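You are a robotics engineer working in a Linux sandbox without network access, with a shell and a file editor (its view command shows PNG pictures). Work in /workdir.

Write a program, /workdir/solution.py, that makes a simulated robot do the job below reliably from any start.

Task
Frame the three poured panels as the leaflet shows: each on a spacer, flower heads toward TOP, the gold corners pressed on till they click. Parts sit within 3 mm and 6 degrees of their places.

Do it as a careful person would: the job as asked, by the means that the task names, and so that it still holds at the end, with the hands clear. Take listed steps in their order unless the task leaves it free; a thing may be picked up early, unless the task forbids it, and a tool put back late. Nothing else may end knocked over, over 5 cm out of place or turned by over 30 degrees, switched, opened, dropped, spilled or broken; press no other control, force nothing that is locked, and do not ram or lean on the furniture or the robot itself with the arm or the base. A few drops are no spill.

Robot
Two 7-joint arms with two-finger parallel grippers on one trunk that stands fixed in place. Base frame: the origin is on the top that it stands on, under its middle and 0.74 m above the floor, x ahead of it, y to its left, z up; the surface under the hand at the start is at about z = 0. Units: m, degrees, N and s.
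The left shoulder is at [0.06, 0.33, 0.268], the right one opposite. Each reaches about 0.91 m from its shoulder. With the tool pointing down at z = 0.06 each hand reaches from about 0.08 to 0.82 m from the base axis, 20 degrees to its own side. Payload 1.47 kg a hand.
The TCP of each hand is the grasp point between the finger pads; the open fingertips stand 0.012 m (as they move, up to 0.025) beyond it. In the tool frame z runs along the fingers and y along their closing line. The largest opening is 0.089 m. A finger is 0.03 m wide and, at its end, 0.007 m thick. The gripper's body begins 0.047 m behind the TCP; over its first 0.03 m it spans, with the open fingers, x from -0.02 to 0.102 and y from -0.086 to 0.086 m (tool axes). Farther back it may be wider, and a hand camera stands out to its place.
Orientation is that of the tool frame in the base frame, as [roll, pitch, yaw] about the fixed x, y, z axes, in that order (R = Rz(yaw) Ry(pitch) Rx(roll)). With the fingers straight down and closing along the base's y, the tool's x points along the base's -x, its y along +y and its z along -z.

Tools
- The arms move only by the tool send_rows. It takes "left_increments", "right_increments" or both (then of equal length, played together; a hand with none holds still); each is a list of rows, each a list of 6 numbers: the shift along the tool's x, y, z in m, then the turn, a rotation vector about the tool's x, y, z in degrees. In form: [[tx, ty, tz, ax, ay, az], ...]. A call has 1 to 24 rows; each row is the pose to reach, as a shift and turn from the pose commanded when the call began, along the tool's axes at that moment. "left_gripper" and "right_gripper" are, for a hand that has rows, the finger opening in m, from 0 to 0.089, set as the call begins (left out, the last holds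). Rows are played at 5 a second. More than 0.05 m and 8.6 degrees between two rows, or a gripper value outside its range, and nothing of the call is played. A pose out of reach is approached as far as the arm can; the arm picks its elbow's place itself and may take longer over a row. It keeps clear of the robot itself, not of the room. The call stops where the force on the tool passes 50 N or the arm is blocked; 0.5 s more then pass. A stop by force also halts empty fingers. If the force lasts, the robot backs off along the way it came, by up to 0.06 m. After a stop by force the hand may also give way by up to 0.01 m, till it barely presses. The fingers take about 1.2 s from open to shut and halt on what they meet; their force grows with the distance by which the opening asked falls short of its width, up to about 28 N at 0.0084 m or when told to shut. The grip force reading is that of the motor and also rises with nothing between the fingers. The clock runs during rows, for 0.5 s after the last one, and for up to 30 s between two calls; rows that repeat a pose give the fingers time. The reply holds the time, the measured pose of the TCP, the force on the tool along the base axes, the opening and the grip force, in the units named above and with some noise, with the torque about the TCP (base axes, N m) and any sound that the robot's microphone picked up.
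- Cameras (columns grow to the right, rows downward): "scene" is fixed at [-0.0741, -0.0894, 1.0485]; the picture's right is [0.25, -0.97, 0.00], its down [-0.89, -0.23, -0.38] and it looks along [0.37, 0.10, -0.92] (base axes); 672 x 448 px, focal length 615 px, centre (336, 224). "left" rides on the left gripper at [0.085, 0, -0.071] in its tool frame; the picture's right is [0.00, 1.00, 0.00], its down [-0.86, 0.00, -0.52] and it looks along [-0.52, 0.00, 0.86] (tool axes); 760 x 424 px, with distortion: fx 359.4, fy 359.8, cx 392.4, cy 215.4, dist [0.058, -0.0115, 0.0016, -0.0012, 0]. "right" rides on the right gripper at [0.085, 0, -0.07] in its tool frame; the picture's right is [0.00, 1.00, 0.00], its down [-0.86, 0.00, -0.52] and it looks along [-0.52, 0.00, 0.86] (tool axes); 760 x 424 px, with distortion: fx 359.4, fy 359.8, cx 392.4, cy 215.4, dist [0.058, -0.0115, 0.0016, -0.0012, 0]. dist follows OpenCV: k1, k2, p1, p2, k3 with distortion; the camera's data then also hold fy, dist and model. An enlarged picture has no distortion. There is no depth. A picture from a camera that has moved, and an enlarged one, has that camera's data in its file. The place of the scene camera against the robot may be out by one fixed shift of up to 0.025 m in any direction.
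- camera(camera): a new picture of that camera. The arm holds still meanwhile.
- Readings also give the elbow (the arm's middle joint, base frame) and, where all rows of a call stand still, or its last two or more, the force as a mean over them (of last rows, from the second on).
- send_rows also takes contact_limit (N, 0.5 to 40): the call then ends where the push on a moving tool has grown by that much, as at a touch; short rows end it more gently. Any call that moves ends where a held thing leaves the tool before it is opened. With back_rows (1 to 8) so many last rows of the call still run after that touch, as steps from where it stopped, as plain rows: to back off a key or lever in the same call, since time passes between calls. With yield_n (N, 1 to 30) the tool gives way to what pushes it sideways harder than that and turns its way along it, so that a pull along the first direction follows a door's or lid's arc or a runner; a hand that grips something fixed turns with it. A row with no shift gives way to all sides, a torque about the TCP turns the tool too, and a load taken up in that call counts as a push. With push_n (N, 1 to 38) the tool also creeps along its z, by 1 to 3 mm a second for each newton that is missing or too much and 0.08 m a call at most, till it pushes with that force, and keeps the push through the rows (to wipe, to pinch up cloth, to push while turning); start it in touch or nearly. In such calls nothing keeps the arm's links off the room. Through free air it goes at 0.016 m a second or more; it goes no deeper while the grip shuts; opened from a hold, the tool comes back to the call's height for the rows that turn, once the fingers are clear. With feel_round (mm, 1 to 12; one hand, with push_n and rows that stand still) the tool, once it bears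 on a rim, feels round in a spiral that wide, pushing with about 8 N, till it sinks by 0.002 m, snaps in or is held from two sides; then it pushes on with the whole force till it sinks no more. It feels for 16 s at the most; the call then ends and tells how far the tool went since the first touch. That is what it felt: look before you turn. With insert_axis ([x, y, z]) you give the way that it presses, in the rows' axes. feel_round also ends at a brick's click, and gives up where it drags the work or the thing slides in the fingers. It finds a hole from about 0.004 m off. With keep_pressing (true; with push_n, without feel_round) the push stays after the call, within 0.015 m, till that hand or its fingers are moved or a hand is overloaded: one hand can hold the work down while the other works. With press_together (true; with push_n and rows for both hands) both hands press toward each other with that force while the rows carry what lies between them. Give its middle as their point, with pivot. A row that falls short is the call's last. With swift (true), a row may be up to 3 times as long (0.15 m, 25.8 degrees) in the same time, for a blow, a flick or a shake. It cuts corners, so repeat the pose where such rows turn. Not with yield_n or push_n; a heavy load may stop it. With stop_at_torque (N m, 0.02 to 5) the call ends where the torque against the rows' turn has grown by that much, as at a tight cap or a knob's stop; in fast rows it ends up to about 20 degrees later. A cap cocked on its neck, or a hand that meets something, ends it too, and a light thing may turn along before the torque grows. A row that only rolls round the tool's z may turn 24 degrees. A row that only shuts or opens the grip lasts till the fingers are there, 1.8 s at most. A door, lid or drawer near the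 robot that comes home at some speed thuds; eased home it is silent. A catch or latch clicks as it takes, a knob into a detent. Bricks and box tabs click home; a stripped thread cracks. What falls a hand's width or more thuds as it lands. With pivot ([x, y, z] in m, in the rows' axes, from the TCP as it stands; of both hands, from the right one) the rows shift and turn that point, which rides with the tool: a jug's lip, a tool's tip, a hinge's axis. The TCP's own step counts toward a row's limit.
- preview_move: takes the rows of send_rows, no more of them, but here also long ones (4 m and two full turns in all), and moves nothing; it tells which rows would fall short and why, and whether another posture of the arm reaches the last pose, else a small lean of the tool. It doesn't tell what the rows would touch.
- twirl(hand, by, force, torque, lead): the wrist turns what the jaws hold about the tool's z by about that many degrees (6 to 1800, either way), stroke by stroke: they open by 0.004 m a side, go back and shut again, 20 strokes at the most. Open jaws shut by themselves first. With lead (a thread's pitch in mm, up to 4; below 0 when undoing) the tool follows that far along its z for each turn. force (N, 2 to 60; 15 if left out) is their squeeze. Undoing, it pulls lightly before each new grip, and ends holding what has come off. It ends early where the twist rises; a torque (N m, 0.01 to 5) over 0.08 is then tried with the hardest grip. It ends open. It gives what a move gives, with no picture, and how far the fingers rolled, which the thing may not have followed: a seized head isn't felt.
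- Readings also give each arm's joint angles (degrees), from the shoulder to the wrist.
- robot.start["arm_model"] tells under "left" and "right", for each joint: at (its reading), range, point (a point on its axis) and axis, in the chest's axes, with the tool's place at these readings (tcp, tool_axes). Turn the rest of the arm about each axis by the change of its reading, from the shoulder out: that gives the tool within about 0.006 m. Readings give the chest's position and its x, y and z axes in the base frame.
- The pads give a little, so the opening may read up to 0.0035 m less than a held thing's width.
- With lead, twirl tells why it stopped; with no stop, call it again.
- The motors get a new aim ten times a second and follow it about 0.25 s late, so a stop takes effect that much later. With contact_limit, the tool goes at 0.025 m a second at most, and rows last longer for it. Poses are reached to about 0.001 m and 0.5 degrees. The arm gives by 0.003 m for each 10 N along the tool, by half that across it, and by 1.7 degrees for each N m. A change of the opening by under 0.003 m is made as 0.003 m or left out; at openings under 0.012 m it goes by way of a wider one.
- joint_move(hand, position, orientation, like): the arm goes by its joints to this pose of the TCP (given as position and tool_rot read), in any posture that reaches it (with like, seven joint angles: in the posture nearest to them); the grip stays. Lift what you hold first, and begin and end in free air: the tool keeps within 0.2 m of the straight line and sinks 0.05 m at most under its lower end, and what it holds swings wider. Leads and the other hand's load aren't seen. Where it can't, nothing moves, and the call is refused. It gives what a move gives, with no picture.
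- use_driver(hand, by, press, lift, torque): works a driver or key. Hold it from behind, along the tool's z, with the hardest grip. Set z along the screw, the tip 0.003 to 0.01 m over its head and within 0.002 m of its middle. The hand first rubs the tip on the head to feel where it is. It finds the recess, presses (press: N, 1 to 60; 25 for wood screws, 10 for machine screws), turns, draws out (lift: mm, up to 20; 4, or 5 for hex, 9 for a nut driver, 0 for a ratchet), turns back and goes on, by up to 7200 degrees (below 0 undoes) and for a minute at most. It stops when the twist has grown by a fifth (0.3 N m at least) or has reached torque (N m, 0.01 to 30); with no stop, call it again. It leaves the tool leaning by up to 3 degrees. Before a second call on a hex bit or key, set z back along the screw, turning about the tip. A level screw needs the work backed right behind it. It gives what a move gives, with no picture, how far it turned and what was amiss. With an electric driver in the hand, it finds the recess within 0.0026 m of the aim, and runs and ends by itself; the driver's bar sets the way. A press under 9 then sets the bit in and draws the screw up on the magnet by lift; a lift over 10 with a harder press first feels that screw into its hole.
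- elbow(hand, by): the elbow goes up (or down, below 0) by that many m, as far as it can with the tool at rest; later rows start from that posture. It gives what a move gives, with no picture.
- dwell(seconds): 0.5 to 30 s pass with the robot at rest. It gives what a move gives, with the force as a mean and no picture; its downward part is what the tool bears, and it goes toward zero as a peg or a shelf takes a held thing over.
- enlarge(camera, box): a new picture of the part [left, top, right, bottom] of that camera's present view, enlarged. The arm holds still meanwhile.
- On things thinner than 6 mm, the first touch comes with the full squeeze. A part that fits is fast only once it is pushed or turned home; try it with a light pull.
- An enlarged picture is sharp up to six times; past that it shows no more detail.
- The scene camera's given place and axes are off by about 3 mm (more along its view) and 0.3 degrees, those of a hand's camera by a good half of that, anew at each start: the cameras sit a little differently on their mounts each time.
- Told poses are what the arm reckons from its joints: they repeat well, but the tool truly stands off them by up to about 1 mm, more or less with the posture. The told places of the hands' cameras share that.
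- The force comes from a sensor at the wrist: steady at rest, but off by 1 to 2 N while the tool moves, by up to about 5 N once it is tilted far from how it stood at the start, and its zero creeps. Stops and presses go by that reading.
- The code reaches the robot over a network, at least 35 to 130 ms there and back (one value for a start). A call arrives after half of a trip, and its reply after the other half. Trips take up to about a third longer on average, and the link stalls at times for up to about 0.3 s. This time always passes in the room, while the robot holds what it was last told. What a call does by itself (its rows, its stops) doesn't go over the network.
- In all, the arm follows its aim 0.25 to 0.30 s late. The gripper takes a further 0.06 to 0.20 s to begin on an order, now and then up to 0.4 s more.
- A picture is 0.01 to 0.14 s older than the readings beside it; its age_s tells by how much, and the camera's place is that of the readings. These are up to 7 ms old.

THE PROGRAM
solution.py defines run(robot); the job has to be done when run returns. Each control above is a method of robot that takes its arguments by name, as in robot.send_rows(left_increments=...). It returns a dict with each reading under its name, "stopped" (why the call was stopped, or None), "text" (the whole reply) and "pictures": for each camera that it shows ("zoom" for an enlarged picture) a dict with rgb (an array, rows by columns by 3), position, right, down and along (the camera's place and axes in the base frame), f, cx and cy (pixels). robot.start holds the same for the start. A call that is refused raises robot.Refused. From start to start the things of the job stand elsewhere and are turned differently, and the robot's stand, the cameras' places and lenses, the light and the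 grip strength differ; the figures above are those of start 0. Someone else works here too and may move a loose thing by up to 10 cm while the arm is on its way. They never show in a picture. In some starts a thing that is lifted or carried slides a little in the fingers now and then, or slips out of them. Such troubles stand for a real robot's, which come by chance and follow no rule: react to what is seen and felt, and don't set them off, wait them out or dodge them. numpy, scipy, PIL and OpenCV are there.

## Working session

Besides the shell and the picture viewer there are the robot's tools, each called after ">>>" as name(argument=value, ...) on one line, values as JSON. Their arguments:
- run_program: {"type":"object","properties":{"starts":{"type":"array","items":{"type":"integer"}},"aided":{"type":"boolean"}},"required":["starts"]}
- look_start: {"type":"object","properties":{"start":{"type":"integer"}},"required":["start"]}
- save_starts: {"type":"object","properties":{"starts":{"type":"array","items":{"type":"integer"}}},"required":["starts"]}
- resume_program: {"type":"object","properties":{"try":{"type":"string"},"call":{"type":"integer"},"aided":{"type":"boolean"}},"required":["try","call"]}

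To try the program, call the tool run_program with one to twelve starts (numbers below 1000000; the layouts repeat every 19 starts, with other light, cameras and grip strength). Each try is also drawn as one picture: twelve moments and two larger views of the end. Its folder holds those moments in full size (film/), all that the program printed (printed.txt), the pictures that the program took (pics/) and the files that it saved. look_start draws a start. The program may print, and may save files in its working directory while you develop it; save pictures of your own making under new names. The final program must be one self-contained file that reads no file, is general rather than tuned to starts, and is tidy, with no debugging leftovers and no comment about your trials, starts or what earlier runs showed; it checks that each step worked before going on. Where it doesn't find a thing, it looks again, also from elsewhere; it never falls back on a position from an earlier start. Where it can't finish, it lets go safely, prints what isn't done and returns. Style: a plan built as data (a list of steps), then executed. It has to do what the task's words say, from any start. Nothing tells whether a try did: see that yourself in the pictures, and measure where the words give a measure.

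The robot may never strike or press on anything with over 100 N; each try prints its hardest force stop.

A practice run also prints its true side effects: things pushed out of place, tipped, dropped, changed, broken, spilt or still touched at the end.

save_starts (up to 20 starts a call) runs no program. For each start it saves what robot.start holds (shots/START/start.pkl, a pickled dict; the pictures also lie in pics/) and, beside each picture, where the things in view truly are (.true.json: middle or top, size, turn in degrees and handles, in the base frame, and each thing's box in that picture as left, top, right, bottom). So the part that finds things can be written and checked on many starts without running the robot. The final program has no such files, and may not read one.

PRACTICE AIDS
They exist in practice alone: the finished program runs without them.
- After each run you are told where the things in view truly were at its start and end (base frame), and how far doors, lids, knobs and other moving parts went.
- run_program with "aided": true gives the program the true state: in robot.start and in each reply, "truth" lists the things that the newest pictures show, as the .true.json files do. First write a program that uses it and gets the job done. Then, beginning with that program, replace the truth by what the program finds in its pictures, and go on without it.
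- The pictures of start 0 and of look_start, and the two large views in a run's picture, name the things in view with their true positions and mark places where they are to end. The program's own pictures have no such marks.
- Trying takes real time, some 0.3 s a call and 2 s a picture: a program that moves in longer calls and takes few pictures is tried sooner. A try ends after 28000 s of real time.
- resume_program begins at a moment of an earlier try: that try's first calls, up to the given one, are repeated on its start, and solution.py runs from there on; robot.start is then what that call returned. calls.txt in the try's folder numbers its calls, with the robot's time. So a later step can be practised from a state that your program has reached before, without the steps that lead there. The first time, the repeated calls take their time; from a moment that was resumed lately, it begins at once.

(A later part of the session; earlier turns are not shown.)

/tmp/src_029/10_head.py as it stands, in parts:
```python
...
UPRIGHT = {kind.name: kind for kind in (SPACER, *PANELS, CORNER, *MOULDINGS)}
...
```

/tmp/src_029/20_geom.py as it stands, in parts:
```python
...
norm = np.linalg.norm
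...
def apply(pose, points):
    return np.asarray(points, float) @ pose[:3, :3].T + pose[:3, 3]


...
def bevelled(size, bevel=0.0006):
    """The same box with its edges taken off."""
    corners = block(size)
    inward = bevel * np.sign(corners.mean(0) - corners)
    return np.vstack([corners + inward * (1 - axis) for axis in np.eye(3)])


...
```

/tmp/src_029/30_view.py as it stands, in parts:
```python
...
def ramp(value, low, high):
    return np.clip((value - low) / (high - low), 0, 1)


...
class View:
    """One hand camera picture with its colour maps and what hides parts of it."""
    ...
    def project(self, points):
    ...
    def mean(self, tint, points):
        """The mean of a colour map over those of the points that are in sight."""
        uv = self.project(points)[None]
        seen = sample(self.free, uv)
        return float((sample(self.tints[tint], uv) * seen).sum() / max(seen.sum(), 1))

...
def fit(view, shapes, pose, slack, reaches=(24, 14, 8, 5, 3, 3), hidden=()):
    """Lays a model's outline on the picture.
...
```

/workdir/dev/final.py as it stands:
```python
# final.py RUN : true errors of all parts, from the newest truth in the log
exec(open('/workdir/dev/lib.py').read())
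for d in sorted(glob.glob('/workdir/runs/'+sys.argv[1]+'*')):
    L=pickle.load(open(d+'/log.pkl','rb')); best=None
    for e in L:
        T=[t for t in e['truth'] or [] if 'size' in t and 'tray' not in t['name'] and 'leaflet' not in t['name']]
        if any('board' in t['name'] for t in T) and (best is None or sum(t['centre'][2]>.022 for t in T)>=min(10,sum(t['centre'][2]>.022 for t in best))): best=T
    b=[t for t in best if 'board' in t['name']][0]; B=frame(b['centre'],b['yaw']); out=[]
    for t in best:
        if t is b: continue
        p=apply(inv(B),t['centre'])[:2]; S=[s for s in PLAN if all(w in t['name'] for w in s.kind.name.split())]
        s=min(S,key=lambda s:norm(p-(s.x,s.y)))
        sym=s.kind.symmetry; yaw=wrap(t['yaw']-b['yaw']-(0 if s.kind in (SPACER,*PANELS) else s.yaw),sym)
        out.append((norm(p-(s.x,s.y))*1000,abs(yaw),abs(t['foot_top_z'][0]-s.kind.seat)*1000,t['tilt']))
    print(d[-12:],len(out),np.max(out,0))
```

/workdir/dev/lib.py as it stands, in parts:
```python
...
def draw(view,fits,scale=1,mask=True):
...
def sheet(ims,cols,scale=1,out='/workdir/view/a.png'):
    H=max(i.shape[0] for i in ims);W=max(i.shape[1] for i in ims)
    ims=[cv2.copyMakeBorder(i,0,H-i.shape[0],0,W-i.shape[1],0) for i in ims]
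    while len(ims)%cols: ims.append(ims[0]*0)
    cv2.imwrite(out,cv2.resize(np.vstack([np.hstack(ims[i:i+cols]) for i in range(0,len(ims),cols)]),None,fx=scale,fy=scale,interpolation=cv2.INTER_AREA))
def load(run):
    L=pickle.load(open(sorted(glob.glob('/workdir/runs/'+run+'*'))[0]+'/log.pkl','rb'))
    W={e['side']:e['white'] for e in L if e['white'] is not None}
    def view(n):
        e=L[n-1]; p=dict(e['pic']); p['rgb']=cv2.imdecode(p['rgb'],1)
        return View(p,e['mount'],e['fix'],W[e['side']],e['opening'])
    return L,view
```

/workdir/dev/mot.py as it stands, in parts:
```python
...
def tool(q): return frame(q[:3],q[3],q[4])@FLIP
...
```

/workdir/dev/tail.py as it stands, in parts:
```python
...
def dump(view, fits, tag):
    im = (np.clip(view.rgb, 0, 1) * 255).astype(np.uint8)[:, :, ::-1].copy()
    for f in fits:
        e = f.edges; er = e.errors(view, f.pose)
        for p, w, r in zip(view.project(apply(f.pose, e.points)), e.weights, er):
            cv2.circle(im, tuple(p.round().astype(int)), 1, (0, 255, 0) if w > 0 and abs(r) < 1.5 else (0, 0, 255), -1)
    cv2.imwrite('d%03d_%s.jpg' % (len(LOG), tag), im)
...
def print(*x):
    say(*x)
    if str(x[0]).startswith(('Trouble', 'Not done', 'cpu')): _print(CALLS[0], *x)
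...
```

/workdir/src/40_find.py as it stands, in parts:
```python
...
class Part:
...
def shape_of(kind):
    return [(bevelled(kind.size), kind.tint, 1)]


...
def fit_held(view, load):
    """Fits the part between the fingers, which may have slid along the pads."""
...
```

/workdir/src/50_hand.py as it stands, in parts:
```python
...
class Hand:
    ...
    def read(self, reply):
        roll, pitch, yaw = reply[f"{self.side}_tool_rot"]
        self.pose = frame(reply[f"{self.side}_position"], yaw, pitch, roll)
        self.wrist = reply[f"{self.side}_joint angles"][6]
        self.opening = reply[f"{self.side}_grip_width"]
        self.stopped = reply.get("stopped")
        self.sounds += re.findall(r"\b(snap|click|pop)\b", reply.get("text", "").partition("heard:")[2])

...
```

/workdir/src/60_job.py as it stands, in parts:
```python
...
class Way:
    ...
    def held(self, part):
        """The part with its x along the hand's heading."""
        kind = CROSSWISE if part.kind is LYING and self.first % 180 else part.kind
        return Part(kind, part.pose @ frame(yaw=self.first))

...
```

>>> resume_program(try="029_start94", call=591, aided=true)

```text
start 94: the program ran to its end; ended at 1124 s after 191 calls; force stops 0; side effects: none; picture: runs/030_start94/film.png
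truly, at the start (base frame, m): backing board middle [0.299, -0.272, 0.012], turned 9.0 degrees; spacer block middle [0.207, -0.487, 0.011], turned -103.0 degrees; blue canvas panel middle [0.317, -0.688, 0.012], turned -103.0 degrees; spacer block middle [0.187, -0.57, 0.011], turned -103.0 degrees; teal canvas panel middle [0.356, -0.523, 0.012], turned -103.0 degrees; spacer block middle [0.18, -0.617, 0.011], turned -103.0 degrees; purple canvas panel middle [0.336, -0.605, 0.012], turned -103.0 degrees; long moulding middle [0.327, 0.123, 0.016], turned 177.0 degrees; long moulding middle [0.324, 0.075, 0.016], turned 177.0 degrees; short moulding middle [0.322, 0.027, 0.016], turned 177.0 degrees; short moulding middle [0.319, -0.021, 0.016], turned 177.0 degrees; corner block middle [0.202, -0.041, 0.016], turned 74.0 degrees; corner block middle [0.286, -0.072, 0.021], turned -93.0 degrees; corner block middle [0.434, 0.015, 0.016], turned 80.0 degrees; corner block middle [0.389, -0.08, 0.016], turned -179.0 degrees; triptych leaflet middle [0.586, -0.2, 0.133], turned -92.0 degrees
truly, at the end (base frame, m): backing board middle [0.3, -0.274, 0.012], turned 10.0 degrees; blue canvas panel middle [0.231, -0.286, 0.028], turned 9.0 degrees; teal canvas panel middle [0.299, -0.274, 0.028], turned 9.0 degrees; purple canvas panel middle [0.369, -0.262, 0.028], turned 10.0 degrees; long moulding middle [0.316, -0.368, 0.024], turned 10.0 degrees; long moulding middle [0.284, -0.18, 0.024], turned 10.0 degrees; short moulding middle [0.179, -0.295, 0.024], turned 99.0 degrees; short moulding middle [0.422, -0.254, 0.024], turned -81.0 degrees; corner block middle [0.163, -0.201, 0.029], turned -170.0 degrees; corner block middle [0.194, -0.388, 0.029], turned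 -80.0 degrees; corner block middle [0.406, -0.16, 0.029], turned 100.0 degrees; corner block middle [0.438, -0.347, 0.029], turned -170.0 degrees; panel tray middle [0.27, -0.59, 0.006], turned -103.0 degrees; yellow t-shirt middle [0.265, 0.305, 0.022], its own corners (two of the hem, then the upper outer ends) [[0.316, 0.328, 0.003], [0.261, 0.299, 0.002], [0.233, 0.367, 0.001], [0.309, 0.19, 0.001]], the middle of its top edge [0.22, 0.27, 0.002], 22% lying open
191 cpu 6 calls 191 pics 17
```

```bash
cd /workdir; cat runs/030_start94/log.txt | cut -c1-175
```

```text
 42/8   whole  ([39.9, -30.0, -85.4], 29, 0.03) ([-0.4, -0.5, 0.2], 562, 0.56) ([-0.4, -0.5, 0.2], 562, 0.56)
 42/8   board  [ 0.2  0.6 -0.2] 104 0.82
 42/8 L survey [ 0.3  -0.27] 9 sho(324,26,177) sho(320,-21,177)
---- call 42 step 12 short moulding
    preview left_ left hand would fall short: row 1 (row 1: the arm would meet the other arm; short by 0.1 m and 0.0 degrees; no clear posture reaches the last pose fro
    preview left_ left hand would fall short: row 1 (row 1: the arm would meet the other arm; short by 0.11 m and 1.0 degrees; no clear posture reaches the last pose fr
    preview left_ left hand would fall short: row 1 (row 1: the arm would meet the other arm; short by 0.044 m and 9.0 degrees; no clear posture reaches the last pose f
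    preview left_ left hand would fall short: row 1 (row 1: the arm would meet the other arm; short by 0.053 m and 1.0 degrees; no clear posture reaches the last pose f
    preview left_ left hand would fall short: row 1 (row 1: the arm would meet the other arm; short by 0.012 m and 2.0 degrees; no clear posture reaches the last pose f
    preview left_ left hand would fall short: row 1 (row 1: the arm would meet the other arm; short by 0.056 m and 11.0 degrees; no clear posture reaches the last pose 
    preview left_ left hand would fall short: row 1 (row 1: the arm would meet the other arm; short by 0.078 m and 15.0 degrees; no clear posture reaches the last pose 
    preview left_ left hand would fall short: row 1 (row 1: the arm would meet the other arm; short by 0.066 m and 13.0 degrees; no clear posture reaches the last pose 
    preview left_ left hand would fall short: row 1 (row 1: the arm would meet the other arm; short by 0.123 m and 1.0 degrees; no clear posture reaches the last pose f
    preview left_ left hand would fall short: row 1 (row 1: the arm would meet the other arm; short by 0.066 m and 1.0 degrees; no clear posture reaches the last pose f
    preview left_ left hand would fall short: row 1 (row 1: the arm would meet the other arm; short by 0.008 m and 2.0 degrees; no clear posture reaches the last pose f
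    preview left_ left hand would fall short: row 1 (row 1: the arm would meet the other arm; short by 0.014 m and 3.0 degrees; no clear posture reaches the last pose f
    preview left_ left hand would fall short: row 1 (row 1: the arm would meet the other arm; short by 0.029 m and 5.0 degrees; no clear posture reaches the last pose f
    preview left_ left hand would fall short: row 1 (row 1: the arm would meet the other arm; short by 0.079 m and 2.0 degrees; no clear posture reaches the last pose f
    preview left_ left hand would fall short: row 1 (row 1: the arm would meet the robot's body; short by 0.029 m and 1.0 degrees; no clear posture reaches the last pos
    preview left_ left hand would fall short: row 1 (row 1: the arm would meet the other arm; short by 0.092 m and 2.0 degrees; no clear posture reaches the last pose f
    preview left_ left hand would fall short: row 1 (row 1: the arm would meet the robot's body; short by 0.041 m and 1.0 degrees; no clear posture reaches the last pos
    preview left_ left hand would fall short: row 1 (row 1: the arm would meet the robot's body; short by 0.051 m and 2.0 degrees; no clear posture reaches the last pos
    preview left_ left hand would fall short: row 1 (row 1: the arm would meet the other arm; short by 0.08 m and 16.0 degrees; no clear posture reaches the last pose f
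    preview left_ left hand would fall short: row 1 (row 1: the arm would meet the other arm; short by 0.095 m and 18.0 degrees; no clear posture reaches the last pose 
    preview left_ left hand would fall short: row 1 (row 1: the arm would meet the robot's body; short by 0.063 m and 2.0 degrees; no clear posture reaches the last pos
    preview left_ left hand would fall short: row 1 (row 1: the arm would meet the other arm; short by 0.087 m and 17.0 degrees; no clear posture reaches the last pose 
    preview left_ left hand would fall short: row 1 (row 1: the arm would meet the other arm; short by 0.138 m and 1.0 degrees; no clear posture reaches the last pose f
    preview left_ left hand would fall short: row 1 (row 1: the arm would meet the other arm; short by 0.103 m and 19.0 degrees; no clear posture reaches the last pose 
 76/8 R way    short moulding 180 180 0.045 -15 11.3
 82/9   holes  0.03
 82/9 R sight  short moulding [322.  27.   4.] 0.99 err [-1.  -0.1] yaw -0 tilt 0 z [0.004, 0.028]
 85/9 R way    short moulding 180 180 0.045 -15 11.3
 97/10 R hover  short  [ 0.  -0.  -0.  -0.3  0.1] 71 1.00 err [-0.8  0.6] yaw 0 tilt 0
 97/10   board  [ 0.9 -0.2  0.1] 92 0.61
 98/10 R enter  [-3.  -0.2 49.4  0.2  4.2 -0.2] F [ 0. -0.  0.] 
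 99/10 R enter  [-2.7  0.6 32.4  0.1  4.2  0.3] F [ 0. -0.  0.] 
100/10 R enter  [-0.2  0.3 33.4  0.   4.4  0.1] F [-1.  2.  1.] 
101/10 R enter  [ 0.5  0.3 28.1  0.2  0.7  0. ] F [-0.  4.  1.] 
102/10 R enter  [ 0.3 -0.5 25.6 -0.3 -0.3  0.2] F [1. 2. 1.] 
103/10 R down   [ 0.2 -0.1  9.3] lean -15 F [-1.  0.  0.] 
104/10 R circle [-0.1 -1.2  5. ] lean -15 F [-2.  2.  2.] 
105/10 R circle [ 0.3 -2.6 -0.2] lean -15 F [-1. -2.  5.] 
113/11   board  [ 0.  0. -0.] 0 0.00
113/11   check  short  [-0.   0.4  0. ] 135 0.82
124/11 R press  [ 0.6 -0.1 -0. ] lean -25 F [0. 0. 1.] 
---- call 125 step 13 short moulding
125/11 R way    short moulding 0 180 0 0 0.5
131/12   holes  0.02
131/12 R sight  short moulding [320. -21.   4.] 1.00 err [0.6 0.3] yaw -0 tilt 0 z [0.004, 0.028]
131/12 R way    short moulding 0 180 0 0 0.5
142/13 R hover  short  [ 0.2 -0.  -0.2 -0.1  0.1] 88 1.00 err [0.3 0.8] yaw 0 tilt 0
142/13   board  [-0.1 -0.3 -0. ] 36 0.58
143/13 R enter  [-2.   0.4 50.4  0.3  4.2 -0.1] F [ 0.  0. -0.] 
144/13 R enter  [-2.9 -0.2 33.  -0.1  4.1 -0.1] F [ 0.  0. -0.] 
145/13 R enter  [ 0.  -0.3 32.9 -0.1  4.1  0. ] F [ 0.  2. -0.] 
146/13 R enter  [ 0.5 -0.1 27.7  0.1  0.6  0. ] F [-1.  2.  0.] 
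147/13 R enter  [ 0.5 -0.3 24.4 -0.3 -0.1  0. ] F [-0.  1. -0.] 
148/13 R down   [ 0.4 -0.3 -0.4] lean 0 F [-0.  0.  1.] 
153/14   board  [0. 0. 0.] 0 0.00
153/14   check  short  [ 0.  -0.5 -0. ] 92 0.58
158/14 R press  [-0.1  0.1  0.3] lean 0 F [ 0. -0.  1.] 
164/15   whole  ([-0.3, -0.9, 0.5], 602, 0.5)
164/15   board  [0. 0. 0.] 0 0.00
164/15   check  blue p [-0.6 -0.7 -0.7] 69 0.55
164/15   check  teal p [ 0.5  0.7 -0.7] 83 0.66
164/15   check  purple [ 0.6  1.  -0.1] 84 0.66
164/15   check  corner [0.2 0.  0. ] 23 0.51
164/15   check  corner [0. 0. 0.] 0 0.00
164/15   check  corner [-0.2  0.1 -0.4] 24 0.52
164/15   check  corner [-0. -0.  0.] 0 0.00
164/15   check  long m [-0.   0.2  0. ] 123 0.97
164/15   check  long m [-0.  -0.2  0.1] 83 0.49
164/15   check  short  [ 0.  -0.1 -0.3] 85 0.88
164/15   check  short  [ 0.  -0.4 -0.6] 81 0.89
168/16   board  [-0.1 -0.   0. ] 26 1.00
168/16   check  corner [ 0.5  0.  -0. ] 32 0.63
175/16 R press  [-0.1  0.2  0.2] lean -15 F [ 0. -0.  2.] 
181/17   board  [0. 0. 0.] 0 0.00
181/17   check  corner [ 0.7 -0.7  0.8] 40 0.78
186/17 R press  [ 0.5 -0.4  0.4] lean 0 F [ 0. -0.  1.] 
cpu 6 calls 191 pics 17
```

```bash
cd /workdir; for r in 93 77 78 80 81; do echo "== $r"; grep -v preview runs/029_start$r/log.txt | grep -B4 -A4 -E 'Trouble: the (fingers|teal)' | grep -v -E ' (whole|board) ' | cut -c1-200; done; for r in 93 88 76 77 78 80 81 82 83; do python3 dev/final.py 029_start$r; done
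```

```text
== 93
189/29 R way    spacer 0 180 0 0 0.8
193/30 R sight  spacer [ 211. -497.    4.] 1.00 err [-0.4  0.8] yaw -0 tilt 0 z [0.004, 0.018]
193/30 R way    spacer 0 180 0 0 0.7
200/30 R grip   0.0
Trouble: the fingers missed the spacer.
246/38 L survey [ 0.31 -0.27] -92 sho(314,28,0) sho(314,-19,0) lon(314,78,0) spa(198,-573,169) blu(336,-689,171) corL(480,-7,173) lon(314,124,0) corL(464,-85,70) pur(350,-605,171) corL(290,-75,83) tea
---- call 246 step 2 spacer
--
324/46 R circle [-0.2 -0.1  3.2] lean 0 F [-3. -0.  7.] 
325/46 R circle [1.  0.5 3.4] lean 0 F [-2.  2.  6.] 
326/46 R circle [0.6 0.1 3.3] lean 0 F [ 1. -0.  4.] 
330/47 R hover  teal p [-0.3  0.3 -1.6 -2.7  0.2] 82 0.53 err [-2.4  1.2] yaw -0 tilt 3
Trouble: the teal panel isn't held as it should be.
337/47 R set    [0.4 0.4 4.9]
379/55 L survey [ 0.31 -0.27] -92 lon(312,78,0) lon(312,126,0) sho(312,28,0) corL(290,-73,83) corL(372,-89,167) pur(350,-605,171) corL(466,-83,70) sho(312,-17,0) corL(480,-7,173) tea(362,-521,171)
== 77
165/22 R way    blue panel 180 180 0 0 0.7
171/23 R sight  blue panel [ 387. -381.    4.] 0.87 err [0.1 0. ] yaw 1 tilt 0 z [0.004, 0.02]
171/23 R way    blue panel 180 180 0 0 0.7
176/23 R grip   0.0
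Trouble: the fingers missed the blue panel.
213/31 L survey [0.29 0.03] 175 sho(312,330,0) pur(394,-297,12) sho(312,282,0) lon(312,424,0) lon(312,378,0) corL(394,242,64) corL(478,268,135) tea(388,-209,0) corL(234,220,160) cor(278,226,7) blu(290
---- call 213 step 3 blue panel
== 78
245/28 R way    purple panel 180 180 0 0 0.3
251/29 R sight  purple panel [ 360. -244.    4.] 0.78 err [ 0.2 -0.1] yaw -0 tilt 0 z [0.004, 0.02]
251/29 R way    purple panel 180 180 0 0 0.3
255/29 R bump   [0.1 0.4 8.3] stopped in row 2 (right hand): the force
Trouble: the fingers can't get round the purple panel.
294/37 L survey [0.3  0.07] -99 lon(310,476,0) sho(312,332,0) corL(280,294,32) corL(466,302,77) corL(460,244,89) corL(198,274,167) lon(310,428,0) sho(312,380,0) pur(352,-183,174)
---- call 294 step 5 purple panel
== 80
491/46 R way    corner 90 180 0 0 0.7
496/47 R sight  corner [ 311. -299.    4.] 0.80 err [-0.1  0.3] yaw 0 tilt 0 z [0.004, 0.038]
496/47 R way    corner 180 180 0 0 0.7
502/47 R grip   0.0
Trouble: the fingers missed the corner.
542/55 L survey [0.29 0.02] 83 sho(312,330,0) lon(312,424,0) sho(312,282,0) lon(312,378,0) cor(350,-373,36)
---- call 542 step 9 corner
== 81
339/37 R way    corner 180 0 0 0 2.0
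344/38 R sight  corner L [430. 234.   4.] 0.95 err [0.2 0.5] yaw -2 tilt 90 z [0.004, 0.028]
347/38 R way    corner 180 0 0 0 2.0
352/38 R grip   0.0
Trouble: the fingers missed the corner.
393/46 L survey [ 0.31 -0.01] -170 lon(312,328,0) sho(312,280,0) corL(418,292,96) corL(482,240,38) lon(310,376,0) sho(312,232,0) corL(244,180,57)
---- call 393 step 7 corner
/029_start93 14 [1.76 2.   0.   0.  ]
/029_start88 14 [2.21 1.   0.   0.  ]
/029_start76 14 [1.8 1.  0.  0. ]
/029_start77 14 [1.87 0.   0.   0.  ]
/029_start78 14 [1.58 1.   0.   0.  ]
/029_start80 14 [1.59 1.   0.   0.  ]
/029_start81 14 [1.62 1.   0.   0.  ]
/029_start82 14 [2. 1. 0. 0.]
/029_start83 14 [1.41 0.   0.   0.  ]
```

```bash
cd /workdir; grep -v preview runs/029_start93/log.txt | sed -n '/step 4 teal/,/step 5/p' | cut -c1-160; grep -h -E ' (down|circle) ' runs/02[89]*/log.txt | awk '/circle/{c++} /down/{d++} END{print d,c}'; grep -h -B3 -A4 ' circle ' runs/029*/log.txt | grep -E 'hover|down|circle' | cut -c1-140 | head -70
```

```text
---- call 303 step 4 teal panel
303/44 R way    teal panel 180 180 0 0 0.5
308/45 R sight  teal panel [ 362. -522.    4.] 0.75 err [ 0.1 -0. ] yaw -0 tilt 0 z [0.004, 0.02]
308/45 R way    teal panel 180 180 0 0 0.3
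321/46 R hover  teal p [ 3.9  0.7 -0.2 -0.3 -0.2] 110 0.73 err [-3.1  0.7] yaw 0 tilt 0
321/46   board  [ 0.1  0.  -0. ] 293 0.96
323/46 R down   [0.6 0.1 3.3] lean 0 F [-0.  0.  1.] 
324/46 R circle [-0.2 -0.1  3.2] lean 0 F [-3. -0.  7.] 
325/46 R circle [1.  0.5 3.4] lean 0 F [-2.  2.  6.] 
326/46 R circle [0.6 0.1 3.3] lean 0 F [ 1. -0.  4.] 
330/47 R hover  teal p [-0.3  0.3 -1.6 -2.7  0.2] 82 0.53 err [-2.4  1.2] yaw -0 tilt 3
Trouble: the teal panel isn't held as it should be.
337/47 R set    [0.4 0.4 4.9]
379/55   whole  ([-0.4, 0.7, 0.1], 476, 0.87) ([-0.4, 0.7, 0.1], 476, 0.87)
379/55   board  [ 0.3 -0.4 -0. ] 301 0.96
379/55 L survey [ 0.31 -0.27] -92 lon(312,78,0) lon(312,126,0) sho(312,28,0) corL(290,-73,83) corL(372,-89,167) pur(350,-605,171) corL(466,-83,70) sho(312,-17,0
---- call 379 step 4 teal panel
379/55 R way    teal panel 180 180 0 0 0.5
384/56 R sight  teal panel [ 362. -521.    4.] 0.74 err [-0.5  1.1] yaw -0 tilt 0 z [0.004, 0.02]
384/56 R way    teal panel 180 180 0 0 0.3
397/57 R hover  teal p [ 3.7  0.6 -5.3  0.4 -0. ] 121 0.75 err [-2.4  0.4] yaw 0 tilt 0
397/57   board  [ 0.2 -0.  -0. ] 293 0.97
399/57 R down   [0.5 0.  5.5] lean -1 F [0. 0. 0.] 
400/57 R circle [0.4 0.2 4.2] lean -1 F [-1. -1.  4.] 
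401/57 R circle [-2.  -0.3  1.2] lean -1 F [-3. -1.  3.] 
408/58   board  [-0.3  0.   0.1] 305 0.97
408/58   check  teal p [ 1.2 -0.  -0.3] 101 0.60
414/58 R press  [ 0.6  0.2 -0.1] lean 0 F [0. 0. 1.] 
---- call 415 step 5 purple panel
334 178
273/33 R hover  corner [ 1.4 -0.2 -0.2 -0.   0. ] 42 1.00 err [-0.4  0.1] yaw -0 tilt 1
275/33 R down   [ 0.5  0.6 11.1] lean -15 F [0. 0. 1.] 
276/33 R circle [-1.2 -0.2  8.5] lean -15 F [0. 0. 0.] 
277/33 R circle [-1.2 -0.3  1. ] lean -15 F [1. 0. 4.] 
349/39 R hover  corner [ 0.5 -0.1 -0.1 -0.   0. ] 43 1.00 err [-0.6 -0.2] yaw -0 tilt 0
351/39 R down   [ 0.4  0.2 10.8] lean -15 F [0. 0. 1.] 
352/39 R circle [-2.4 -0.2  1.3] lean -15 F [3. 1. 1.] 
421/45 R hover  corner [ 1.1 -0.1  0.4  0.   0. ] 36 1.00 err [ 0.3 -0.5] yaw 0 tilt 0
423/45 R down   [0.1 0.1 9.7] lean 0 F [0. 1. 0.] 
424/45 R circle [ 0.5 -0.1  1.6] lean 0 F [-0.  0.  5.] 
491/51 R hover  corner [ 1.4 -0.2  0.   0.   0. ] 34 0.94 err [-0.  -0.2] yaw 0 tilt 1
493/51 R down   [-0.9 -0.1  9.8] lean 0 F [0. 0. 1.] 
494/51 R circle [-0.7  0.   9.6] lean 0 F [-3. -0.  4.] 
495/51 R circle [ 0.5 -0.7  4. ] lean 0 F [-0.  0.  1.] 
496/51 R circle [1.2 0.8 1. ] lean 0 F [ 1. -0.  5.] 
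183/24 R hover  blue p [ 2.3 -0.3  0.   0.4  0.1] 131 0.80 err [-2.6  0.3] yaw 0 tilt 0
185/24 R down   [-0.3 -0.8  3.1] lean 0 F [-1. -1.  0.] 
186/24 R circle [-0.5 -0.6  0.2] lean 0 F [-3. -6.  4.] 
215/27 R hover  teal p [ 2.8 -0.1 -0.8 -0.6 -0.2] 103 0.65 err [-3.2  0.5] yaw -0 tilt 0
217/27 R down   [0.3 0.2 5.1] lean 1 F [-1. -0. -0.] 
218/27 R circle [0.3 0.1 3.9] lean 1 F [-1. -0.  5.] 
219/27 R circle [ 0.3 -1.2 -0.5] lean 1 F [-2. -3.  3.] 
587/60 R hover  corner [ 1.8  0.1 -0.4  0.   0. ] 35 1.00 err [-1.1 -0.1] yaw 0 tilt 0
589/60 R down   [0.1 0.2 9.8] lean 0 F [-0.  0.  0.] 
590/60 R circle [ 0.3 -0.3  1. ] lean 0 F [-2. -1.  4.] 
672/66 L down   [ 0.   0.3 10.5] lean 0 F [ 2.  1. -1.] 
673/66 L circle [-0.5 -0.4 -0.1] lean 0 F [2. 1. 5.] 
743/72 L down   [ 0.  -0.5 12. ] lean 0 F [ 0.  2. -0.] 
744/72 L circle [ 0.7 -1.1  0.1] lean 0 F [-1.  3.  4.] 
 90/15 L hover  spacer [ 0.7  0.2 -0.5 -0.1 -0. ] 124 0.97 err [ 0.2 -0.5] yaw 0 tilt 0
 92/15 L down   [0.  0.3 8.4] lean 0 F [-0. -0.  1.] 
 93/15 L circle [ 0.1 -0.5  0.5] lean 0 F [-0. -0.  0.] 
231/27 R hover  teal p [ 2.7 -0.2 -0.   0.2 -0.1] 121 0.75 err [-2.1 -0.2] yaw 0 tilt 0
233/27 R down   [-1.1  0.5  3.8] lean 0 F [-2. -1. -1.] 
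234/27 R circle [-0.7  1.3  0.4] lean 0 F [-6. -2.  5.] 
315/39 R hover  purple [ 3.3 -0.3 -0.   0.1 -0.1] 138 0.86 err [-2.7  0.4] yaw -0 tilt 0
317/39 R down   [0.4 0.6 5. ] lean 0 F [-1. -0. -0.] 
318/39 R circle [0.2 0.3 4.7] lean 0 F [-1. -1.  5.] 
319/39 R circle [-1.7 -0.3  0.6] lean 0 F [-3. -2.  4.] 
522/51 L hover  corner [ 1.1  0.1 -0.3  0.  -0. ] 37 1.00 err [ 0.1 -0.3] yaw 0 tilt 0
524/51 L down   [-0.5  0.1  9.9] lean 0 F [-0. -1. -0.] 
525/51 L circle [ 0.7 -0.2  1. ] lean 0 F [-2.  0.  7.] 
613/57 R hover  corner [ 1.1 -0.2 -0.6 -0.  -0. ] 36 0.97 err [-1.4  0.3] yaw 0 tilt 0
615/57 R down   [ 1.2  0.6 10.5] lean 0 F [ 0. -1.  1.] 
616/57 R circle [-0.1 -0.5  0.9] lean 0 F [-0. -1.  1.] 
700/63 R hover  corner [ 0.9 -0.1 -0.   0.   0. ] 37 1.00 err [-1.1  0.6] yaw -0 tilt 0
702/63 R down   [ 0.2 -0.5  9.5] lean 0 F [ 0. -2.  0.] 
703/63 R circle [0.3 0.3 0.8] lean 0 F [-1. -3.  6.] 
812/72 L down   [-0.4 -0.1 12.7] lean 0 F [-0. -1. -1.] 
813/72 L circle [-0.3 -0.3 -0. ] lean 0 F [-5. -1.  4.] 
180/24 R hover  blue p [ 2.3  0.8  0.5  0.5 -0.1] 132 0.81 err [-2.1  1.3] yaw -0 tilt 0
182/24 R down   [-0.8 -1.1  3.5] lean 0 F [-0. -3. -1.] 
183/24 R circle [0.6 0.7 0.4] lean 0 F [-1. -6.  6.] 
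302/36 L hover  corner [-0.9  0.2 -0.1  0.   0. ] 38 1.00 err [-2.2 -0.9] yaw -0 tilt 1
304/36 L down   [ 0.7 -0.6  8.2] lean 0 F [ 1. -1. -0.] 
305/36 L circle [ 0.2 -0.8  1. ] lean 0 F [2. 0. 5.] 
321/36 R hover  corner [ 1.   0.3 -0.7 -0.  -0. ] 37 0.97 err [-0.2 -0.6] yaw 0 tilt 0
323/36 R down   [ 0.2  0.3 10.2] lean 0 F [-0. -0.  0.] 
324/36 R circle [ 0.6 -0.1  0.7] lean 0 F [-1. -1.  4.] 
642/63 L down   [ 0.4  0.1 10.6] lean 0 F [1. 3. 1.] 
643/63 L circle [ 1.  -0.1 10.1] lean 0 F [1. 5. 4.] 
644/63 L circle [ 0.7 -0.2  0.7] lean 0 F [2. 3. 2.] 
682/66 L down   [ 0.4 -1.2 11.6] lean 0 F [ 3. -0. -0.] 
683/66 L circle [ 0.1 -0.7 10.8] lean 0 F [ 5. -0.  6.] 
684/66 L circle [-1.   0.6  0.4] lean 0 F [ 3. -0.  4.] 
322/36 R hover  corner [ 1.4 -0.1 -0.1 -0.   0. ] 36 1.00 err [-0.5  0.1] yaw -0 tilt 0
324/36 R down   [ 0.5 -0.1 10.3] lean 0 F [ 0. -0.  0.] 
325/36 R circle [-0.2  0.3  0.9] lean 0 F [-2. -1.  4.] 
549/57 R hover  corner [ 1.2 -0.1 -3.1 -0.   0. ] 38 0.97 err [-0.3  0.8] yaw -0 tilt 0
551/57 R down   [0.1 0.1 9.8] lean 0 F [ 0. -0. -0.] 
```

```bash
cd /workdir; cat > /tmp/t.py <<'P'
import re,glob,numpy as np,collections
np.set_printoptions(precision=2,suppress=True,linewidth=170)
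D=collections.defaultdict(list);S=collections.defaultdict(list)
for f in glob.glob('runs/02[089]_*/log.txt'):
    lines=open(f).read().split('\n'); last=None
    for i,l in enumerate(lines):
        m=re.match(r' *\d+/(\d+) (.) sight +(\w+).*err \[(.*?)\]',l)
        if m: S[m[3]].append(np.array(m[4].split(),float)); last='s'
        m=re.match(r' *\d+/(\d+) (.) hover +(.{6}) \[(.*?)\] \d+ (\S+) err \[(.*?)\]',l)
        if m and last=='s':
            last='h'
            circ=sum(' circle ' in x for x in lines[i+1:i+11][:next((k for k,x in enumerate(lines[i+2:i+12]) if 'check' in x or 'hover' in x),10)+1])
            D[m[3]].append(np.r_[np.array(m[4].split(),float),np.array(m[6].split(),float),float(m[5]),circ>0,circ])
for k,v in D.items():
    v=np.array(v); print(k,len(v),'med',np.median(v,0)[:8],'mad',np.median(abs(v-np.median(v,0)),0)[:7],'circ',v[:,8:].mean(0))
for k,v in S.items():
    v=np.array(v); print(k,len(v),np.median(v,0),np.median(abs(v-np.median(v,0)),0))
P
python3 /tmp/t.py
cat > /tmp/t2.py <<'P'
exec(open('/workdir/dev/lib.py').read())
ims=[]
for r,n in (('029_start93',46),('029_start113',27),('029_start88',24),('029_start94',33)):
    L,view=load(r)
    while not L[n-1]['load']: n+=1
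    v=view(n); name,pose=L[n-1]['load']
    f=fit_held(v,Part(UPRIGHT[name],pose)); ims.append(draw(v,[f],1))
sheet(ims,2)
P
rm -f view/a.png; python3 /tmp/t2.py
```

```text
spacer 111 med [-0.1   0.3   0.   -0.1   0.    0.    0.2   0.98] mad [0.7 0.3 0.3 0.2 0.1 0.4 0.5] circ [0.28 0.38]
blue p 36 med [0.3  0.25 0.   0.1  0.   0.   0.1  0.89] mad [0.75 0.25 0.25 0.25 0.1  0.5  0.3 ] circ [0.31 0.39]
teal p 36 med [ 0.5   0.3   0.    0.2   0.   -0.75  0.3   0.74] mad [1.05 0.3  0.25 0.2  0.1  0.95 0.3 ] circ [0.39 0.72]
purple 35 med [ 0.4   0.2   0.1   0.1   0.   -0.1   0.2   0.87] mad [0.9 0.2 0.2 0.2 0.1 0.5 0.3] circ [0.2 0.4]
corner 139 med [ 0.6  0.2  0.   0.   0.  -0.2  0.2  1. ] mad [0.5 0.2 0.3 0.  0.  0.4 0.4] circ [0.6  0.84]
long m 68 med [-0.45  0.2  -0.1   0.15  0.    0.05  0.1   0.93] mad [0.9 0.4 0.4 0.2 0.1 0.5 0.5] circ [0.34 0.43]
short  63 med [-0.4   0.4  -0.2   0.3   0.   -0.3  -0.2   0.99] mad [0.8 0.3 0.3 0.2 0.1 0.5 0.6] circ [0.37 0.48]
spacer 126 [0.  0.2] [0.5 0.4]
blue 38 [0.1 0.1] [0.4 0.3]
teal 37 [0.1 0. ] [0.3 0.4]
purple 37 [ 0.3 -0.1] [0.4 0.4]
corner 443 [-0.1  0. ] [0.6 0.5]
long 73 [0.2 0.1] [0.5 0.6]
short 75 [0.6 0.1] [0.5 0.7]
```

View /workdir/view/a.png

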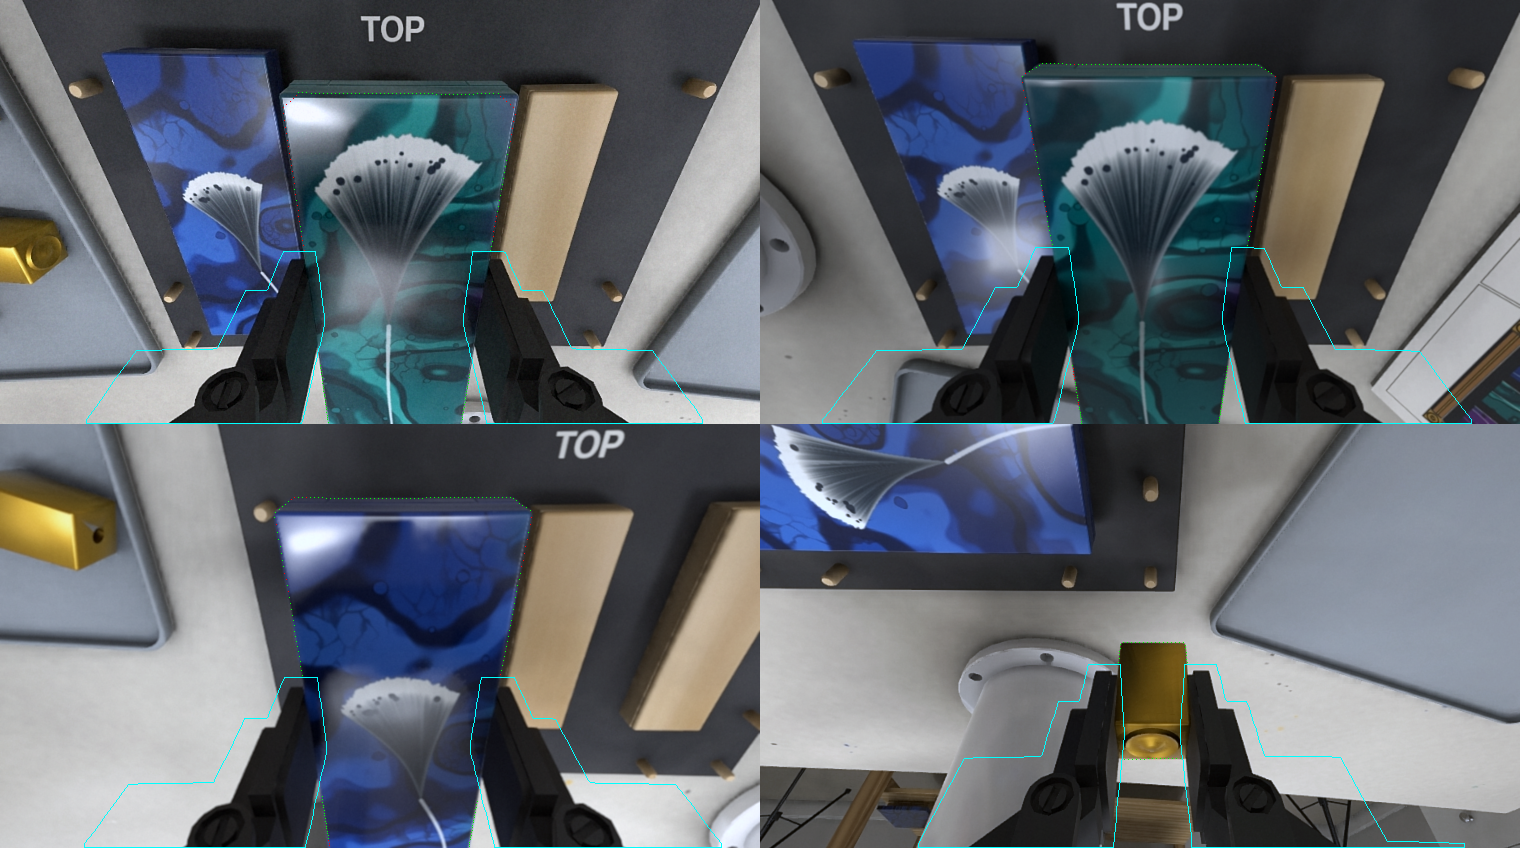

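```bash
cd /workdir; cat > /tmp/t.py <<'P'
exec(open('/workdir/dev/lib.py').read())
import os,re
R=[]
for d in sorted(glob.glob('/workdir/runs/02[089]*')):
    L,view=load(d.split('/')[-1])
    for n,e in enumerate(L,1):
        if not e['load'] or not e['truth']: continue
        name,pose=e['load']
        w=name.split()[0]
        v=view(n); c=apply(v.tool@pose,(0,0,UPRIGHT[name].size[2]/2))
        T=[t for t in e['truth'] if 'size' in t and all(w in t['name'] for w in name.split()) and 'tray' not in t['name']]
        if not T: continue
        t=min(T,key=lambda t:norm(t['centre']-c))
        if norm(t['centre']-c)>0.02: continue
        R.append((d[-11:],n,e,{x['side']:x['white'] for x in L if x['white'] is not None}[e['side']],t))
pickle.dump(R,open('/tmp/held.pkl','wb')); print(len(R))
P
python3 /tmp/t.py
cat > /tmp/held.py <<'P'
exec(open('/workdir/dev/lib.py').read())
R=pickle.load(open('/tmp/held.pkl','rb'))
def mk(e,W):
    p=dict(e['pic']); p['rgb']=cv2.imdecode(p['rgb'],1); return View(p,e['mount'],e['fix'],W,e['opening'])
def err(v,f,kind,t):
    return v.tool[:3,:3].T@(apply(f.pose,(0,0,kind.size[2]/2))-t['centre'])*1000
P
cat > /tmp/t2.py <<'P'
exec(open('/tmp/held.py').read())
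O=[]
for r,n,e,W,t in R:
    name,pose=e['load']
    if 'panel' not in name: continue
    v=mk(e,W); k=UPRIGHT[name]; f=fit_held(v,Part(k,pose)); d=err(v,f,k,t)
    uv=v.project(apply(f.pose,[(-0.07,0,0.008)]))[0].astype(int)
    def crop(im): return cv2.copyMakeBorder(im,60,60,160,160,0)[uv[1]+25:uv[1]+95,uv[0]:uv[0]+320]
    tint=cv2.cvtColor((v.tints[k.tint]*255).astype(np.uint8),cv2.COLOR_GRAY2BGR)
    O.append((d[0],r,n,name,np.hstack([crop(draw(v,[f],1,False)),crop(tint)])))
O.sort(key=lambda o:o[0]); print(np.array([o[0] for o in O]).round(1)); print([o[1:4] for o in O[:14]])
sheet([o[4] for o in O[:14]+O[-4:]],2,1.2)
P
rm -f view/a.png; python3 /tmp/t2.py
```

```text
494
[-3.4 -3.2 -3.2 -3.2 -3.1 -3.1 -3.1 -3.  -2.9 -2.8 -2.8 -2.7 -2.7 -2.7 -2.6 -2.6 -2.5 -2.5 -2.4 -2.4 -2.4 -2.4 -2.2 -2.1 -2.1 -2.1 -2.1 -2.1 -2.1 -2.  -1.9 -1.9 -1.9
 -1.6 -1.5 -1.4 -0.9 -0.8 -0.8 -0.7 -0.7 -0.6 -0.5 -0.5 -0.5 -0.5 -0.5 -0.5 -0.4 -0.4 -0.3 -0.3 -0.2 -0.2 -0.2 -0.2 -0.1 -0.1 -0.1 -0.1 -0.1 -0.   0.   0.   0.   0.
  0.   0.1  0.1  0.1  0.1  0.1  0.1  0.1  0.1  0.2  0.2  0.2  0.2  0.2  0.2  0.3  0.3  0.3  0.3  0.3  0.3  0.4  0.4  0.4  0.4  0.4  0.5  0.5  0.5  0.5  0.6  0.7  0.7
  0.7  0.8  0.8  0.8  0.8  0.9  1.   1.   1.3]
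[('028_start64', 43, 'blue panel'), ('029_start76', 30, 'purple panel'), ('020_start45', 30, 'purple panel'), ('029_start76', 27, 'teal panel'), ('029_start93', 46, 'teal panel'), ('028_start64', 46, 'teal panel'), ('028_start69', 24, 'blue panel'), ('020_start55', 27, 'teal panel'), ('029_start78', 24, 'blue panel'), ('028_start64', 49, 'purple panel'), ('020_start54', 31, 'purple panel'), ('020_start46', 33, 'blue panel'), ('020_start46', 39, 'purple panel'), ('029_start78', 39, 'purple panel')]
```

View /workdir/view/a.png

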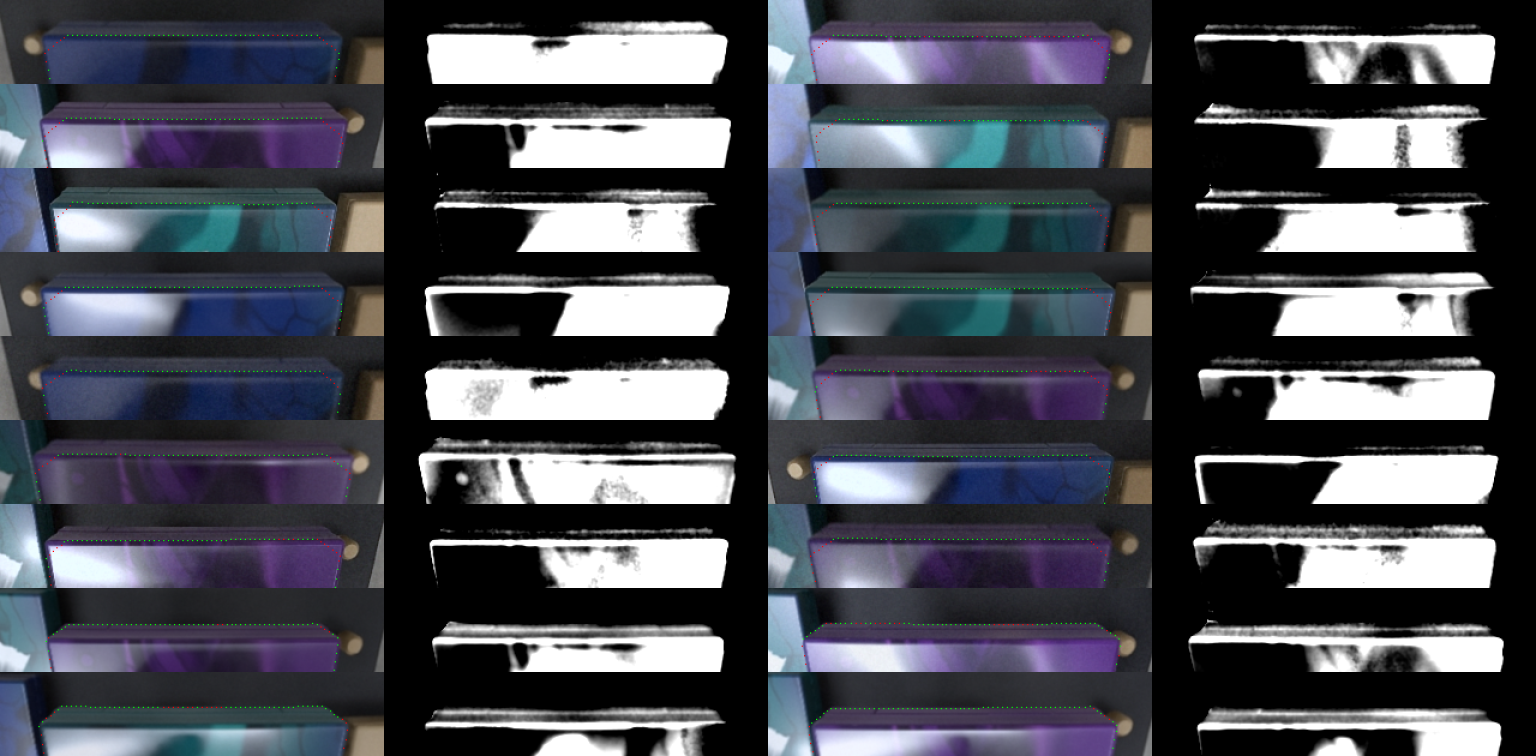

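```bash
cd /workdir; cat > /tmp/t2.py <<'P'
exec(open('/tmp/held.py').read())
import collections
O=collections.defaultdict(list)
slack=(0.004, 0.0005, 0.004, 0, 3, 0.3)
for r,n,e,W,t in R:
    name,pose=e['load']
    if 'panel' not in name: continue
    v=mk(e,W); k=UPRIGHT[name]; P=v.tool@pose
    hue,sat,val=cv2.split(cv2.cvtColor(cv2.GaussianBlur(v.rgb,(0,0),0.8),cv2.COLOR_RGB2HSV))
    def rec(key,f): O[key].append(np.r_[err(v,f,k,t),f.share])
    full=fit(v,shape_of(k),P,slack); rec('full',full)
    for th in (0.002,0.003):
        slab=bevelled((*k.size[:2],th))+(0,0,k.size[2]-th)
        s=fit(v,[(slab,k.tint,1)],P,slack); rec(('slab',th),s); rec(('best',th),max(full,s,key=lambda f:f.share))
        for lo,hi in ((0.3,0.4),(0.36,0.46),(0.42,0.52)):
            v.tints['deep']=np.max([v.tints[p.tint] for p in PANELS],0)*0+v.tints[k.tint]*ramp(sat,lo,hi)
            rec(('deep',th,lo),fit(v,[(slab,'deep',1)],P,slack))
for key,a in O.items():
    a=np.array(a); print(key,'x pct',np.percentile(a[:,0],[0,5,25,50,75,95,100]).round(1),'z',np.percentile(a[:,2],[0,50,100]).round(1),'share',np.percentile(a[:,3],[0,5,50]).round(2))
P
python3 /tmp/t2.py
```

```text
full x pct [-3.4 -3.1 -2.1 -0.2  0.3  0.8  1.3] z [-0.9 -0.1  1.4] share [0.53 0.68 0.84]
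('slab', 0.002) x pct [-3.1 -0.8 -0.   1.4  2.3  3.1  3.9] z [-0.9 -0.1  1.7] share [0.5  0.61 0.81]
('best', 0.002) x pct [-3.  -1.5 -0.4  0.   0.4  0.8  1.3] z [-0.9 -0.1  1.1] share [0.59 0.68 0.86]
('deep', 0.002, 0.3) x pct [-0.9 -0.8 -0.3  0.1  0.8  2.6  3.7] z [-1.  -0.1  2. ] share [0.46 0.55 0.79]
('deep', 0.002, 0.36) x pct [-1.6 -0.8 -0.3 -0.   0.4  1.5  3.7] z [-0.9 -0.   3.9] share [0.39 0.48 0.73]
('deep', 0.002, 0.42) x pct [-3.4 -1.9 -0.6 -0.1  0.2  0.8  1.4] z [-0.7  0.1  6. ] share [0.28 0.36 0.6 ]
('slab', 0.003) x pct [-3.8 -0.9 -0.2  1.3  2.1  2.9  3.7] z [-0.9 -0.1  1.6] share [0.51 0.58 0.8 ]
('best', 0.003) x pct [-3.2 -1.8 -0.5 -0.   0.3  0.8  1.3] z [-0.9 -0.1  1.1] share [0.59 0.68 0.86]
('deep', 0.003, 0.3) x pct [-1.1 -0.9 -0.5 -0.1  0.6  2.5  3.4] z [-0.9 -0.1  3.3] share [0.46 0.55 0.79]
('deep', 0.003, 0.36) x pct [-2.5 -1.  -0.5 -0.2  0.3  1.3  3.3] z [-2.3 -0.   4.1] share [0.44 0.5  0.72]
('deep', 0.003, 0.42) x pct [-3.1 -2.2 -0.8 -0.3  0.   0.5  1.3] z [-0.7  0.1  6.9] share [0.28 0.38 0.61]
```

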